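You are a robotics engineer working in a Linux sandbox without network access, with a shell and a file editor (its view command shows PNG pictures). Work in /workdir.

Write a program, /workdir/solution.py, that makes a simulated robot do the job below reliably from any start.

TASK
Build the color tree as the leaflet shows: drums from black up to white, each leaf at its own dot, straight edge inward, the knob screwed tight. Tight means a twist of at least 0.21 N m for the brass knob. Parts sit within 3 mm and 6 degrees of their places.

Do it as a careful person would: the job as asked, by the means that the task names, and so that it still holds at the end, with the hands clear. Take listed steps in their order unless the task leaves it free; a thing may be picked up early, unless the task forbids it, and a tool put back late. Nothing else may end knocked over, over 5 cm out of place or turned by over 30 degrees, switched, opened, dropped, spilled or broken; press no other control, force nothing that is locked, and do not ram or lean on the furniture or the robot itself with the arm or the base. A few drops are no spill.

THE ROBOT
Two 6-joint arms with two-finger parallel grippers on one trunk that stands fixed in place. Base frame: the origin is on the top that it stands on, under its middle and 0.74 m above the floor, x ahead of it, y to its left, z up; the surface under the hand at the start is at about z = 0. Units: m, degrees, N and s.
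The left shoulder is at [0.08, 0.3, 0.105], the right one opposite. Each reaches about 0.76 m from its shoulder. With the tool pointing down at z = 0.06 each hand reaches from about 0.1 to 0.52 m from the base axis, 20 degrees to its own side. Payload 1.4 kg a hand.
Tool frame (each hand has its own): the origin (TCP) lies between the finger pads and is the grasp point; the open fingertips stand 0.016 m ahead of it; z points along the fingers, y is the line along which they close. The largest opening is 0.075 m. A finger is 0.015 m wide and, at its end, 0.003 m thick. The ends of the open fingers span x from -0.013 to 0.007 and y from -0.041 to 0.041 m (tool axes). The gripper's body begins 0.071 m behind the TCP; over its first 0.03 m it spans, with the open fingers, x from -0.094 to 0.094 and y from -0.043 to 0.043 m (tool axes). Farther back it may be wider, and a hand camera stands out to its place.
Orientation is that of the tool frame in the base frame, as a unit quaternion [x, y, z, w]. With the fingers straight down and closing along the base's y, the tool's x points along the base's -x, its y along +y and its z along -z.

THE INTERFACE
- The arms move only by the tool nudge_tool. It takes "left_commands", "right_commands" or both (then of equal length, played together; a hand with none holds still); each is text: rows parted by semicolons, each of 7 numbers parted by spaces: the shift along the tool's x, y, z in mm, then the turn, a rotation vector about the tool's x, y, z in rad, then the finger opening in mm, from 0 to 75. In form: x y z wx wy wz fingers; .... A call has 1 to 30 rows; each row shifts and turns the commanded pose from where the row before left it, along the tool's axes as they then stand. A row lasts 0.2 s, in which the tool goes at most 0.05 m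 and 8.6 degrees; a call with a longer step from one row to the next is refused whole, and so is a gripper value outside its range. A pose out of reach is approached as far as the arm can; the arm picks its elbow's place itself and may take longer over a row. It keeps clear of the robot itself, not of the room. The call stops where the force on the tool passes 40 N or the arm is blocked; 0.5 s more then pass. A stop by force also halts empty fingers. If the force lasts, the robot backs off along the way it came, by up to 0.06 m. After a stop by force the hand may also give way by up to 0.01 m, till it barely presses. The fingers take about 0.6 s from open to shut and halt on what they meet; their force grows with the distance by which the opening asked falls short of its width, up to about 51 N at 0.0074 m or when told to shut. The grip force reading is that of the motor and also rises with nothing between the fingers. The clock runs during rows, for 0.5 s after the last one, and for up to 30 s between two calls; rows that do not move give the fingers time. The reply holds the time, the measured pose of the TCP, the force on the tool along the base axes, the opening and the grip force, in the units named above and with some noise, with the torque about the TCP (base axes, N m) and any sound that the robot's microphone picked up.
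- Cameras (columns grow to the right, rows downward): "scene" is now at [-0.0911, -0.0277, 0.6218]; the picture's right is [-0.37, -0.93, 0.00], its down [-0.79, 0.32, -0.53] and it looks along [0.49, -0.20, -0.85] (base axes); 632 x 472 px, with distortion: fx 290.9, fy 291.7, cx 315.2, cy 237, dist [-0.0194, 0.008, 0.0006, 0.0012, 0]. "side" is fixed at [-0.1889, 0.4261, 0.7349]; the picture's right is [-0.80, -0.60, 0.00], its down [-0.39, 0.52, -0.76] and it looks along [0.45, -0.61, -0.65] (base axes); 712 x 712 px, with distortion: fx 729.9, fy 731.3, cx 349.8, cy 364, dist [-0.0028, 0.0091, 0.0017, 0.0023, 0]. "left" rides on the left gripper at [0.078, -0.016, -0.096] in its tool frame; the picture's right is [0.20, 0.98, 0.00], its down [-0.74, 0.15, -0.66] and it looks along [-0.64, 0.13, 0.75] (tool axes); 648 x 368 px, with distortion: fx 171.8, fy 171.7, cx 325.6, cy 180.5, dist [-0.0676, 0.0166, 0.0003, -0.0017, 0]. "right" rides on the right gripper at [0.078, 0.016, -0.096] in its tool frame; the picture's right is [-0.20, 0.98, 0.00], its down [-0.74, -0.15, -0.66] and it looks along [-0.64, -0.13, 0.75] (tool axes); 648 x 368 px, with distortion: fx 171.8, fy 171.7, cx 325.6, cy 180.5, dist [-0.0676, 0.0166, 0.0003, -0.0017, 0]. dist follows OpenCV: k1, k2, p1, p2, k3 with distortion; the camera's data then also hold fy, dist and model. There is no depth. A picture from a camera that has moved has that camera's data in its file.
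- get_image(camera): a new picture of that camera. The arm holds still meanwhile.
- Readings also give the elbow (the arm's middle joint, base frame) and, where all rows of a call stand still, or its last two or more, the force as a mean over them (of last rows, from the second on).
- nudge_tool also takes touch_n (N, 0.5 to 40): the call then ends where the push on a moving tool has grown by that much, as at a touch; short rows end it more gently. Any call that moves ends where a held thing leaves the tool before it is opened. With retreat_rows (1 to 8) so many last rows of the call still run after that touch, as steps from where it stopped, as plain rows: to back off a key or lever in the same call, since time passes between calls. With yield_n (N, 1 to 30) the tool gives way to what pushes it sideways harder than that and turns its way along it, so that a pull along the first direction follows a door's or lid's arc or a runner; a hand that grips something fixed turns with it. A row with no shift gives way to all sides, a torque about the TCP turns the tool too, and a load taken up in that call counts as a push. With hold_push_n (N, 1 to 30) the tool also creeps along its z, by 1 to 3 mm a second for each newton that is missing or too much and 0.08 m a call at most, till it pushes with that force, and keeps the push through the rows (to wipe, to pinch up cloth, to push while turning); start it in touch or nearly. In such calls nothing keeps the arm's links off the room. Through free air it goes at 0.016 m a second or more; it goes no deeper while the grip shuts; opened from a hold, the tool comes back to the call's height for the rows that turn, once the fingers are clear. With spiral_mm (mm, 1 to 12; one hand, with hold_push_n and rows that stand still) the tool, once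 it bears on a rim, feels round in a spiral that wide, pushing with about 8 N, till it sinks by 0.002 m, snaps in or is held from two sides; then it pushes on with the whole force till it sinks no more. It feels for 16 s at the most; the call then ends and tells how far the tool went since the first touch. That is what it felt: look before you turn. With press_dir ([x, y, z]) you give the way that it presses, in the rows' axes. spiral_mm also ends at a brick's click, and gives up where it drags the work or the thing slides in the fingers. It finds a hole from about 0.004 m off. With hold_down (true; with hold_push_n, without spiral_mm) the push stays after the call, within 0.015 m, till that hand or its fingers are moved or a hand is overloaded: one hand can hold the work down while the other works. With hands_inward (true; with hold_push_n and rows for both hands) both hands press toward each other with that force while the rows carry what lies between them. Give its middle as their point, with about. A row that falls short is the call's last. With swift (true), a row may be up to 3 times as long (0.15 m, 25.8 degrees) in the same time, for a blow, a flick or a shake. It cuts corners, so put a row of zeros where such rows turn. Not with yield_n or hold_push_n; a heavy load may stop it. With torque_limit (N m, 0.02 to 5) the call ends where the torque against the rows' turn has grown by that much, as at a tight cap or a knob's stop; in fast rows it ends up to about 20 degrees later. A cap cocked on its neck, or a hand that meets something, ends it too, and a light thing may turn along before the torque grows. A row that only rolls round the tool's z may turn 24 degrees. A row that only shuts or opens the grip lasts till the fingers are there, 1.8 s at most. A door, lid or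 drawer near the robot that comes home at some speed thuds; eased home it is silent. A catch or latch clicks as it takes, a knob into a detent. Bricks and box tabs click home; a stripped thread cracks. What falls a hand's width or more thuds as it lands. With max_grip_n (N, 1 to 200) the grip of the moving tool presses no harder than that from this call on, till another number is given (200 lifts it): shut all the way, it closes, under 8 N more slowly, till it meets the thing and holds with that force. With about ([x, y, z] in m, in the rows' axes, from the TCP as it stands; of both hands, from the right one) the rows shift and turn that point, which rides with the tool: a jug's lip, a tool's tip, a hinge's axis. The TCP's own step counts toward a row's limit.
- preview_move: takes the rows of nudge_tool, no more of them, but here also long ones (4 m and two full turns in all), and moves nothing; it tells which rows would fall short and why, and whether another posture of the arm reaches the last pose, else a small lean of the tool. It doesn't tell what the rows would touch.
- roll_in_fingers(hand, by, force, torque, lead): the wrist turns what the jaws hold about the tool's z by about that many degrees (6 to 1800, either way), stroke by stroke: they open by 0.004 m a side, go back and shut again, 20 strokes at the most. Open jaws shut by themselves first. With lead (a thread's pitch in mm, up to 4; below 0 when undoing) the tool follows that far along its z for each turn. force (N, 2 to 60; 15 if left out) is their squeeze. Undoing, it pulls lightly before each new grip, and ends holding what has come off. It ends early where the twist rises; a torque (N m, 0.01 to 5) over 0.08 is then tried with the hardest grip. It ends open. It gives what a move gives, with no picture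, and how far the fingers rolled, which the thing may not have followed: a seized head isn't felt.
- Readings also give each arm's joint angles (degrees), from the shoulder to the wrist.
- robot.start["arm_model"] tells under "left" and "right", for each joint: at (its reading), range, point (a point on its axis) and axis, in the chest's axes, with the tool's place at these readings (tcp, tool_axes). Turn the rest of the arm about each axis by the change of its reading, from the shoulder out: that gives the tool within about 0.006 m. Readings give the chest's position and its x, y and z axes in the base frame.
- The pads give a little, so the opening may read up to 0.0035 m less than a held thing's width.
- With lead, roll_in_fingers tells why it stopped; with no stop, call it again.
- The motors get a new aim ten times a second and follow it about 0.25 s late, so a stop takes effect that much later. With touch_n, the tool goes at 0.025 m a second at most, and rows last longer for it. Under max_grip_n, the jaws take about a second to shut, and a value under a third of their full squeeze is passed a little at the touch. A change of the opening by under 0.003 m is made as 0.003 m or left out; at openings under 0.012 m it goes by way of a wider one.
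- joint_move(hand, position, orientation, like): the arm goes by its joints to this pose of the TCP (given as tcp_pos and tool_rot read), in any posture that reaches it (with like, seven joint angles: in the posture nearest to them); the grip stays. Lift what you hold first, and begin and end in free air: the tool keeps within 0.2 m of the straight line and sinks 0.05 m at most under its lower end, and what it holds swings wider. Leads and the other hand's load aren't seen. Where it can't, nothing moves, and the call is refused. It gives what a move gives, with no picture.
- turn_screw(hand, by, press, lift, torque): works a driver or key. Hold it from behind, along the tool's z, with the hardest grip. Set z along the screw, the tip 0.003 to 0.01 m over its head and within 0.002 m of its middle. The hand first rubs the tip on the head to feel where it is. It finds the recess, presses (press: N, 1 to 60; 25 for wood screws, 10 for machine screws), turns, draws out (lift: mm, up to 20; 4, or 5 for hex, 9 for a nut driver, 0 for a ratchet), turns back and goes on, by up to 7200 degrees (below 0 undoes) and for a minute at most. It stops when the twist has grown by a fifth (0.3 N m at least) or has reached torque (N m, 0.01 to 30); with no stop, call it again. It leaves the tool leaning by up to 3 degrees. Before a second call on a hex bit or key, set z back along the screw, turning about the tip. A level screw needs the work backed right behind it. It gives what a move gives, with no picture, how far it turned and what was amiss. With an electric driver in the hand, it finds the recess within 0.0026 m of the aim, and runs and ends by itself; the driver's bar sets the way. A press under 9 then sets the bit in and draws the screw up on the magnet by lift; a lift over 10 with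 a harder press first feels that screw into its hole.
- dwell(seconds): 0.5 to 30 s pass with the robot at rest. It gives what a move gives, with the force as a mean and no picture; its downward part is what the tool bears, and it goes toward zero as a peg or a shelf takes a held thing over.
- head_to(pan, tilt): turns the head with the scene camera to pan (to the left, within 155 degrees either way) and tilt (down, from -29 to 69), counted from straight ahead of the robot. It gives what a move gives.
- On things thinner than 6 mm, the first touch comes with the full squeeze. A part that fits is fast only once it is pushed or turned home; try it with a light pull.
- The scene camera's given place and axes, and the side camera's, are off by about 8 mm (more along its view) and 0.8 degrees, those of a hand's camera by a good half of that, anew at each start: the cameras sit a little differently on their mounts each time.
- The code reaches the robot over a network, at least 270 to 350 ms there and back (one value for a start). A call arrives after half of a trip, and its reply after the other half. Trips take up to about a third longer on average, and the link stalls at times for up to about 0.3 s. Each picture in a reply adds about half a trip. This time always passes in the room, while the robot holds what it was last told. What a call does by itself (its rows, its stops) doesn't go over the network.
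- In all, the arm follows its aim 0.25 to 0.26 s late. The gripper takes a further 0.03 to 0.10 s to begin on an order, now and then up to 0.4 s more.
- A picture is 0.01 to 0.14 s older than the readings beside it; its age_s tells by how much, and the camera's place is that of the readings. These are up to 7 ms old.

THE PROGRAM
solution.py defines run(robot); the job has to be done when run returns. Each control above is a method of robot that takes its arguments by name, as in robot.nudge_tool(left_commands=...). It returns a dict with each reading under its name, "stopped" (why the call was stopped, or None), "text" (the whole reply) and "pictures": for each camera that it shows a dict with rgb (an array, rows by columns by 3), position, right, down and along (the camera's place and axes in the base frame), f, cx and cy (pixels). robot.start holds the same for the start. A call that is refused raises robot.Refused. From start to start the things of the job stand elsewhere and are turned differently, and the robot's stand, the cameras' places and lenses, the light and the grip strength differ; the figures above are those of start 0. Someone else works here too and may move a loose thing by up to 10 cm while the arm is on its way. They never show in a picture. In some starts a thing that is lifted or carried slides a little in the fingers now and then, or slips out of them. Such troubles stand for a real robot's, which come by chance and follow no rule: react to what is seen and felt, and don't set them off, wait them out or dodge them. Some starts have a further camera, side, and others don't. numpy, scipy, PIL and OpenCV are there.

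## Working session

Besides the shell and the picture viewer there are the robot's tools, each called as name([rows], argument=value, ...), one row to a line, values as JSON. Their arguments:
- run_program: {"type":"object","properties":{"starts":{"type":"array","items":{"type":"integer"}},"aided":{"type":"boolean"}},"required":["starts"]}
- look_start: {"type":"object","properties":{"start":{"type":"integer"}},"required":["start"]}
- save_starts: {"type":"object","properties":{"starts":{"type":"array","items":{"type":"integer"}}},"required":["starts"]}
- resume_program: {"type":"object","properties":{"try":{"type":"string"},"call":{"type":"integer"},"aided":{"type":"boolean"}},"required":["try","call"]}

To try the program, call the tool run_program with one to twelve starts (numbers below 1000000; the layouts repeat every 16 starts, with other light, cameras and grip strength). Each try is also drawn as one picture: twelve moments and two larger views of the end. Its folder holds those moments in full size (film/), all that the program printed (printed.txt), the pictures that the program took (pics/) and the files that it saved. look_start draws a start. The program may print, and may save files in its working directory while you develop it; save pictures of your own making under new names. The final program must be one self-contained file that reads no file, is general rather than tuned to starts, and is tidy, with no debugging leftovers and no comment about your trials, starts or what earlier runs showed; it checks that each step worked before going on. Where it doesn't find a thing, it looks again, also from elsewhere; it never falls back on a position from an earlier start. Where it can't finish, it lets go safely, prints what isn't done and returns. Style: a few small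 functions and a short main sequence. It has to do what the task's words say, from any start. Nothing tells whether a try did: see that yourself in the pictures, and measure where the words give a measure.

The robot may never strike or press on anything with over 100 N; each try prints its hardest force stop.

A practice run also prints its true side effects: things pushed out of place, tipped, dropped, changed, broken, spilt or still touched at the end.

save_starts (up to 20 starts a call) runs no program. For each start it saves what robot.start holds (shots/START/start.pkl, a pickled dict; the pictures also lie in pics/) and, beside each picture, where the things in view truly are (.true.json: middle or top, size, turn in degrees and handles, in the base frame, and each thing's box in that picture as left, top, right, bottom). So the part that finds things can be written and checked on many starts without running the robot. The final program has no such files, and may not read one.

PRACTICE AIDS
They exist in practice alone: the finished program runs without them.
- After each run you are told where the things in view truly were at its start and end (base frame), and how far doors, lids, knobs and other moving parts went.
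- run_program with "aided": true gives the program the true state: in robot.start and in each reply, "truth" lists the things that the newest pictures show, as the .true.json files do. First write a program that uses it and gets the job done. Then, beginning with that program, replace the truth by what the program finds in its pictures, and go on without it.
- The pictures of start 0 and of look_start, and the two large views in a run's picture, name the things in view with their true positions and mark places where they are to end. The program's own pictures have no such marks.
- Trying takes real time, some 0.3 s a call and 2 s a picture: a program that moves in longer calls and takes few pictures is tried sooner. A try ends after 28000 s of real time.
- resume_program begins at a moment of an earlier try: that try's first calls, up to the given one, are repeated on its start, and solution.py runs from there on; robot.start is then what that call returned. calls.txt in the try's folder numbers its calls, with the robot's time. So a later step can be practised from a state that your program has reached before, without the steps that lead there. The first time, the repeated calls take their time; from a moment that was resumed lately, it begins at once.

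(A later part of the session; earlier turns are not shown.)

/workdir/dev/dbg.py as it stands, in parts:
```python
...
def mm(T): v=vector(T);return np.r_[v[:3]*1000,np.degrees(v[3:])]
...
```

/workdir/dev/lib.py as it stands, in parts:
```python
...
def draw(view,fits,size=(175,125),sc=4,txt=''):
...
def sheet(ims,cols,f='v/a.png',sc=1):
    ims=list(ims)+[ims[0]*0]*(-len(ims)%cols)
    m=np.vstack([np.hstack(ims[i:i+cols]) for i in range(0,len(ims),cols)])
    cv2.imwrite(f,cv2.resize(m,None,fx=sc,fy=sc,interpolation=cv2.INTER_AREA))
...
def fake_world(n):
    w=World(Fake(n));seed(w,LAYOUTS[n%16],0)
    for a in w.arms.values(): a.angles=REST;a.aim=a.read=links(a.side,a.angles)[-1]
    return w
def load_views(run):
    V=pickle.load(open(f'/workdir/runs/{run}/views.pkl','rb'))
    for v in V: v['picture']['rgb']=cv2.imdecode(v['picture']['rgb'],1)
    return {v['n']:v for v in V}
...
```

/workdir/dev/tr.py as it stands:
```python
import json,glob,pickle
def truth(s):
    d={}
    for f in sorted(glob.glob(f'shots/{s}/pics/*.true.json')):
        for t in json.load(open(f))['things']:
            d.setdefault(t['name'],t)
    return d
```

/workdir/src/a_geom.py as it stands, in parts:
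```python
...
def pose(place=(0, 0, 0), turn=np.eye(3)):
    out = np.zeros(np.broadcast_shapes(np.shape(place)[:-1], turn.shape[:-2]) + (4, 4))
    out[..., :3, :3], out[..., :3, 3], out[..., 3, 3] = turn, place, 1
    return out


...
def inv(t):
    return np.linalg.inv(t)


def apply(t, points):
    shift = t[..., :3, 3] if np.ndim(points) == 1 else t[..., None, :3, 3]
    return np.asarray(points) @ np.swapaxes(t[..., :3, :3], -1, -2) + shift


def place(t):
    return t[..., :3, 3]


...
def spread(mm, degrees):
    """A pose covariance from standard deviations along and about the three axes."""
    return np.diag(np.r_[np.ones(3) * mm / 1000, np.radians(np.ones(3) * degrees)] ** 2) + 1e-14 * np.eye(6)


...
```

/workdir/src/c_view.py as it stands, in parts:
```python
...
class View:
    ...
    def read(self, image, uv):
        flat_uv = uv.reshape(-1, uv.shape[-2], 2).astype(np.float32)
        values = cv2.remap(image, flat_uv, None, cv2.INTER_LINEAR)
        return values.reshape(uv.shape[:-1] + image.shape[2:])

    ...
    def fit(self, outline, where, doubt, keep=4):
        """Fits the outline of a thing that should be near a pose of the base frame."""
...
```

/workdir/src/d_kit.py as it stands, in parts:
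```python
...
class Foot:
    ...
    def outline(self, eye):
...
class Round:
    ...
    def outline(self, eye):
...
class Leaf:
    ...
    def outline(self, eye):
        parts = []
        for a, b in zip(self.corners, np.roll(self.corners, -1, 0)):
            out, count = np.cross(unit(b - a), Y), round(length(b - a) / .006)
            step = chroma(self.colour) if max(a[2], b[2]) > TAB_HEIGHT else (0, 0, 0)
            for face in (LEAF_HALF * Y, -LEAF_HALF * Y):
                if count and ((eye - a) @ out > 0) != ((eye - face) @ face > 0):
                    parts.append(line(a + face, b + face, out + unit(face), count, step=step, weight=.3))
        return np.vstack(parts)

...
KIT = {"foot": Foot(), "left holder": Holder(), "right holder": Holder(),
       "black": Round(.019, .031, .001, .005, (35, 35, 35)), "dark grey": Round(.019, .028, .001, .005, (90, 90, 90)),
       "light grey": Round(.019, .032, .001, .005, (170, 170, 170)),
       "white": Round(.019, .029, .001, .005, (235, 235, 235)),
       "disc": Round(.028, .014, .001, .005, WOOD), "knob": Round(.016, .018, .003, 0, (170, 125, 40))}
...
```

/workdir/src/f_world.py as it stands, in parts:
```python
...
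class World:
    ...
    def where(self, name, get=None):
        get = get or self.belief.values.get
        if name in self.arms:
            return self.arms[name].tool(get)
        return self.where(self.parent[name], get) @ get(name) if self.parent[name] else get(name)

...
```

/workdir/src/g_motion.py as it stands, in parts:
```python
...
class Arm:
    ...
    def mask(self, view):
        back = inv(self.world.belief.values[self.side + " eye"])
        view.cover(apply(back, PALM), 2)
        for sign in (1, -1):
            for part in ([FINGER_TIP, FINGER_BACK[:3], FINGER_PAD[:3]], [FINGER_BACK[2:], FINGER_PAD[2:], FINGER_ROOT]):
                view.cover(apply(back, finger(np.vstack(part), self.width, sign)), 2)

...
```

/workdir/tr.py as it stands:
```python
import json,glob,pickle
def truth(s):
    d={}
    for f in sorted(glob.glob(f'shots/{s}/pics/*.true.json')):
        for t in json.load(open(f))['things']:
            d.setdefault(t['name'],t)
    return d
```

View /workdir/v/a.png

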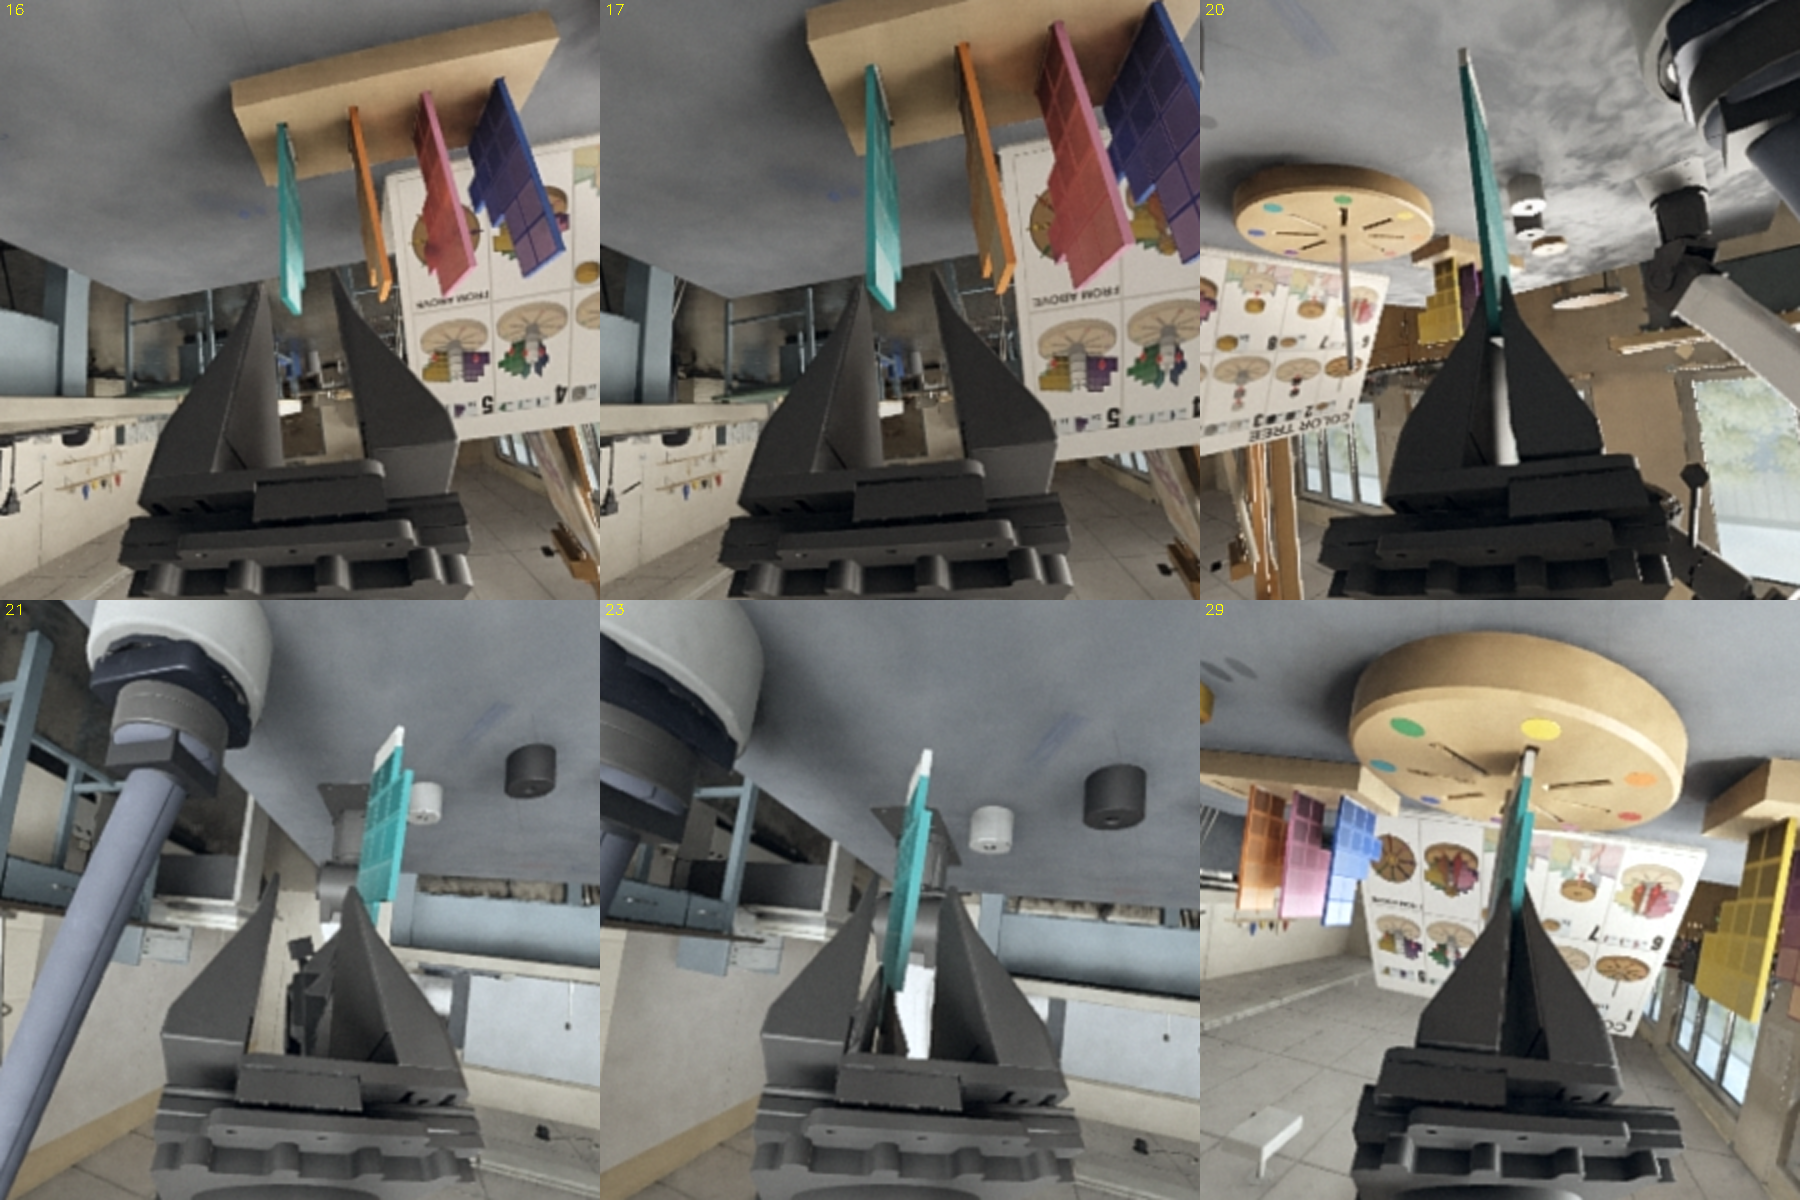

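```bash
cd /workdir && cat > /tmp/a.py <<'E'
exec(open('dev/lib.py').read())
V=load_views('009_start1')
def restore(v):
    w=fake_world(1);w.belief.values=dict(v['values']);w.parent=dict(v['parent']);w.belief.cov=v['cov'].astype(float);w.belief.rows=v['rows']
    for s,a in w.arms.items(): a.angles=v['angles'][s];a.width=v['width'][s]
    view=View(v['picture']);view.camera=v['camera']
    if view.camera!='scene': w.arms[view.camera].mask(view)
    view.pose=w.where(view.camera+' eye');return w,view
ims=[]
for n,hue in ((17,'pink'),(17,'blue'),(17,'teal'),(20,'teal'),(21,'teal'),(23,'teal'),(29,'teal'),(43,'yellow')):
    w,view=restore(V[n])
    T=w.where(hue)
    for d in (spread(5,2),spread(1.5,1)):
        f=view.fit(KIT[hue].outline(apply(inv(T),place(view.pose))),T,d);T=view.pose@f.seen
    print(n,hue,f.match,f.count,mm(inv(w.where(hue))@T))
    ims.append(draw(view,[f],(90,150),5,f'{n} {hue}'))
sheet(ims,4)
E
python3 /tmp/a.py; sed -n '/^def restore/,/^ims/p' /tmp/a.py | head -n -1 >> dev/lib.py
```

```text
17 pink 0.10187538174364434 71 [ 1.37  4.73  3.56 -0.03 -0.18  0.33]
17 blue 0.2763175185563396 72 [-1.75 -2.93 -4.43 -0.77  0.1  -0.85]
17 teal 0.25987458636621613 63 [-1.27  0.6  -1.15  4.5  -0.77 -0.12]
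20 teal 0.3681253795836819 40 [ 0.97  0.11  0.83 -0.04 -0.05 -1.06]
21 teal 0.24271519179421483 43 [-2.    7.24 -0.09  0.07  0.22  0.8 ]
23 teal 0.1509593487272049 52 [-0.75  6.36 -0.06 -1.03 -0.24  0.18]
29 teal 0.26655601760332437 26 [-0.05 -0.41  0.57  0.07 -0.12  0.7 ]
43 yellow 0.14741277972010158 52 [ 0.38 -2.49 -2.28 -0.43  0.36  0.07]
```

View /workdir/v/a.png

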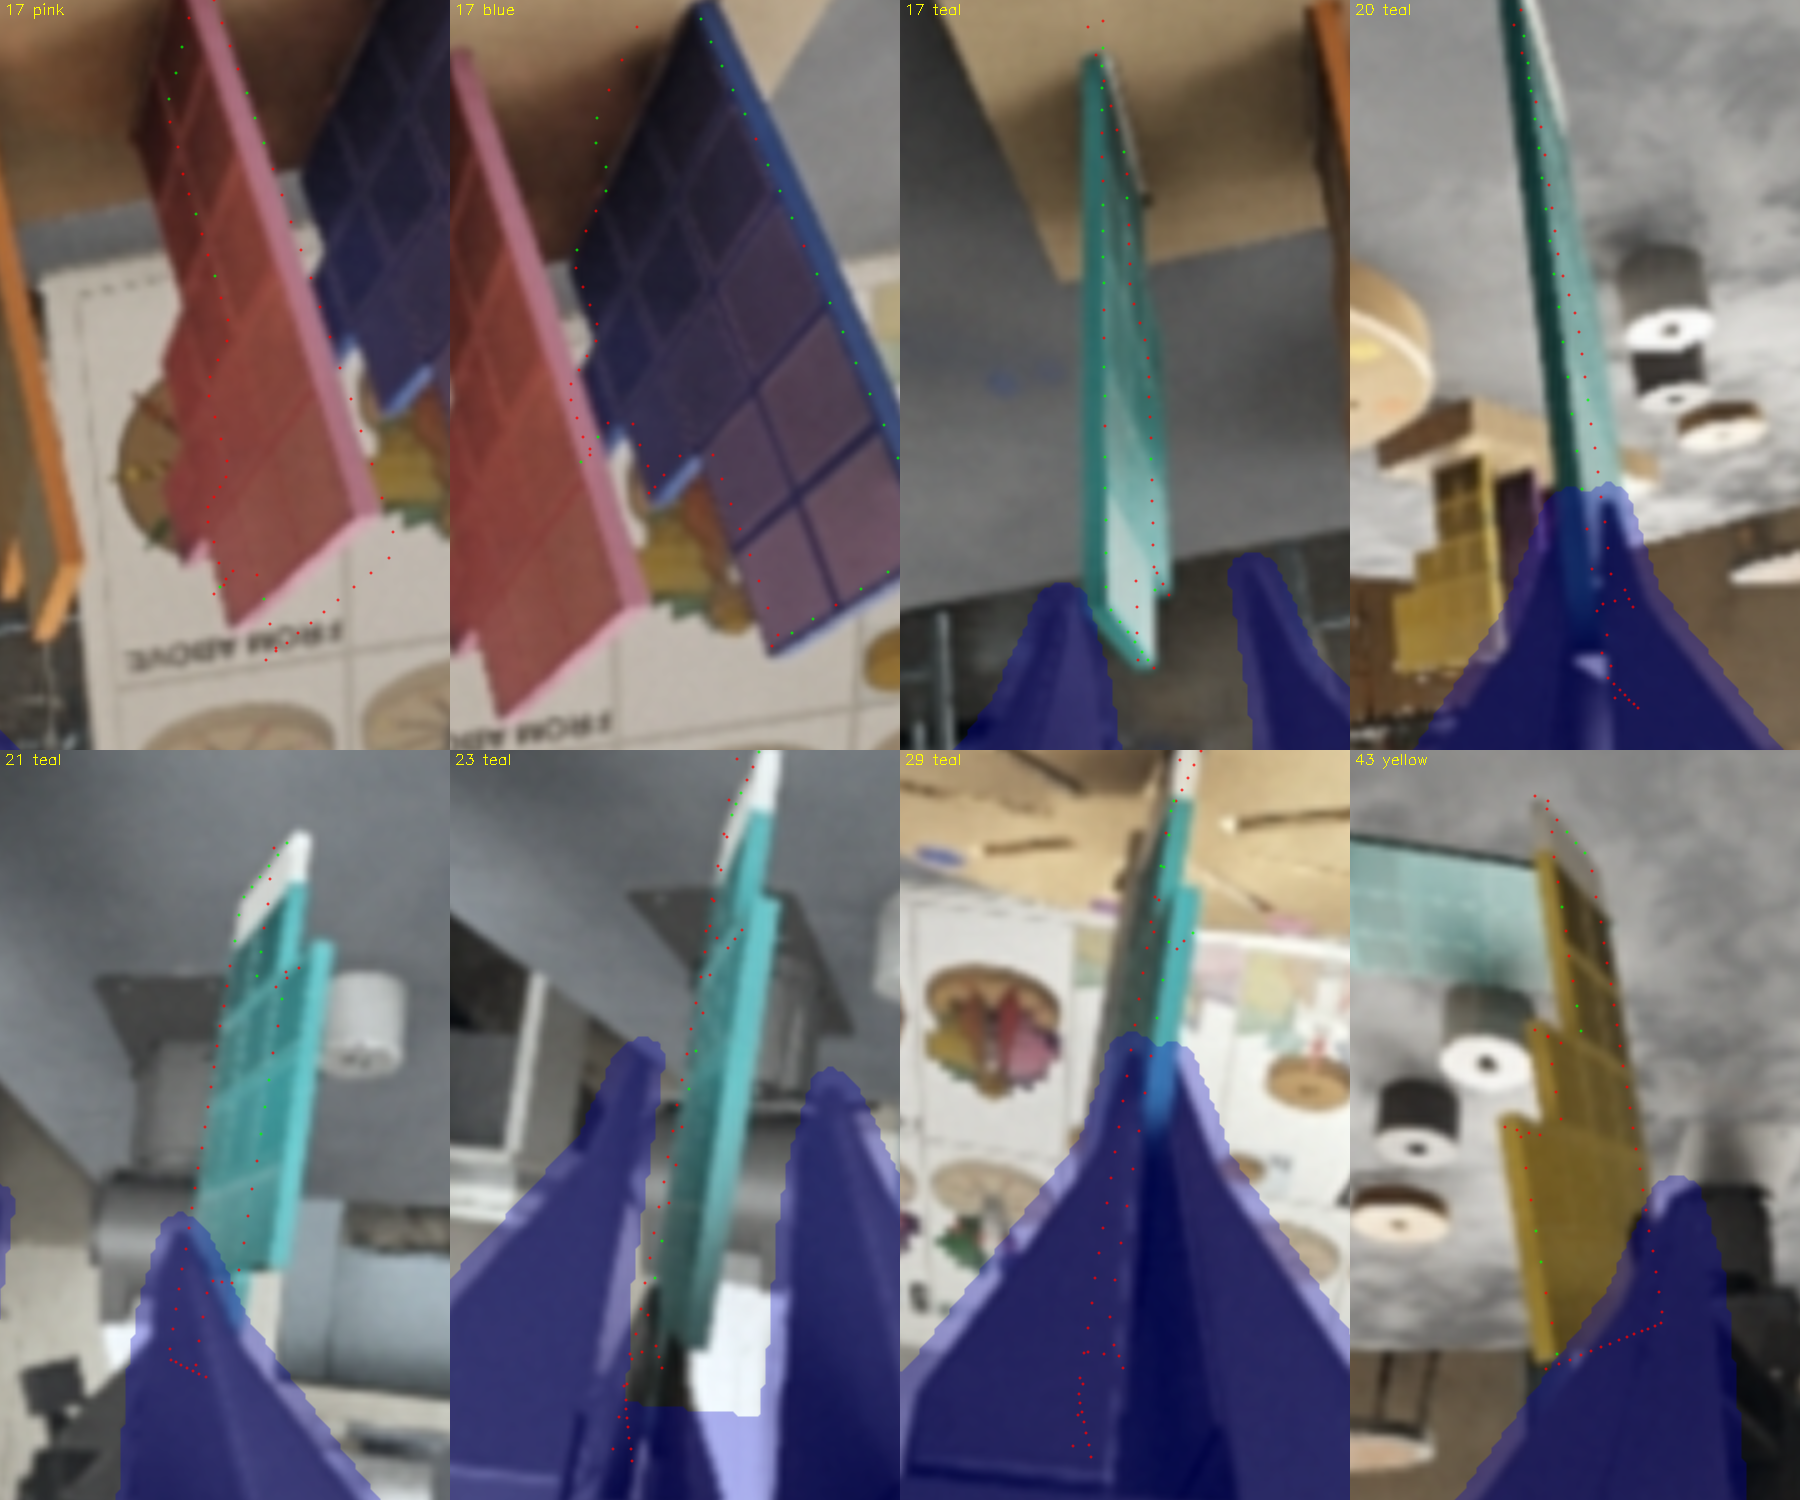

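```bash
cd /workdir && sed -i 's/out, count = np.cross(unit(b - a), Y)/out, count = np.cross(Y, unit(b - a))/' src/d_kit.py && python3 /tmp/a.py
```

```text
17 pink 0.3715690371881469 71 [ 0.2   0.58 -5.74  0.35 -0.01 -0.12]
17 blue 0.40892524941389763 72 [ 0.61 -0.65 -4.06 -0.18 -0.26  0.26]
17 teal 0.572590870881146 62 [ 0.24  0.05 -1.43  4.34 -0.56 -0.44]
20 teal 0.5628281670879125 41 [-1.48  1.11 -1.34  0.17  0.26 -0.52]
21 teal 0.5588428911406884 47 [-4.06  2.86 -2.35  0.15  1.56 -0.99]
23 teal 0.42461975995137774 54 [-0.71  2.65  0.18 -0.02  0.22 -0.28]
29 teal 0.42962171028124174 26 [-0.38  0.19  0.32  0.28  0.04  0.23]
43 yellow 0.5578167676496504 50 [-1.95  0.06  0.09 -0.05  1.15 -0.8 ]
```

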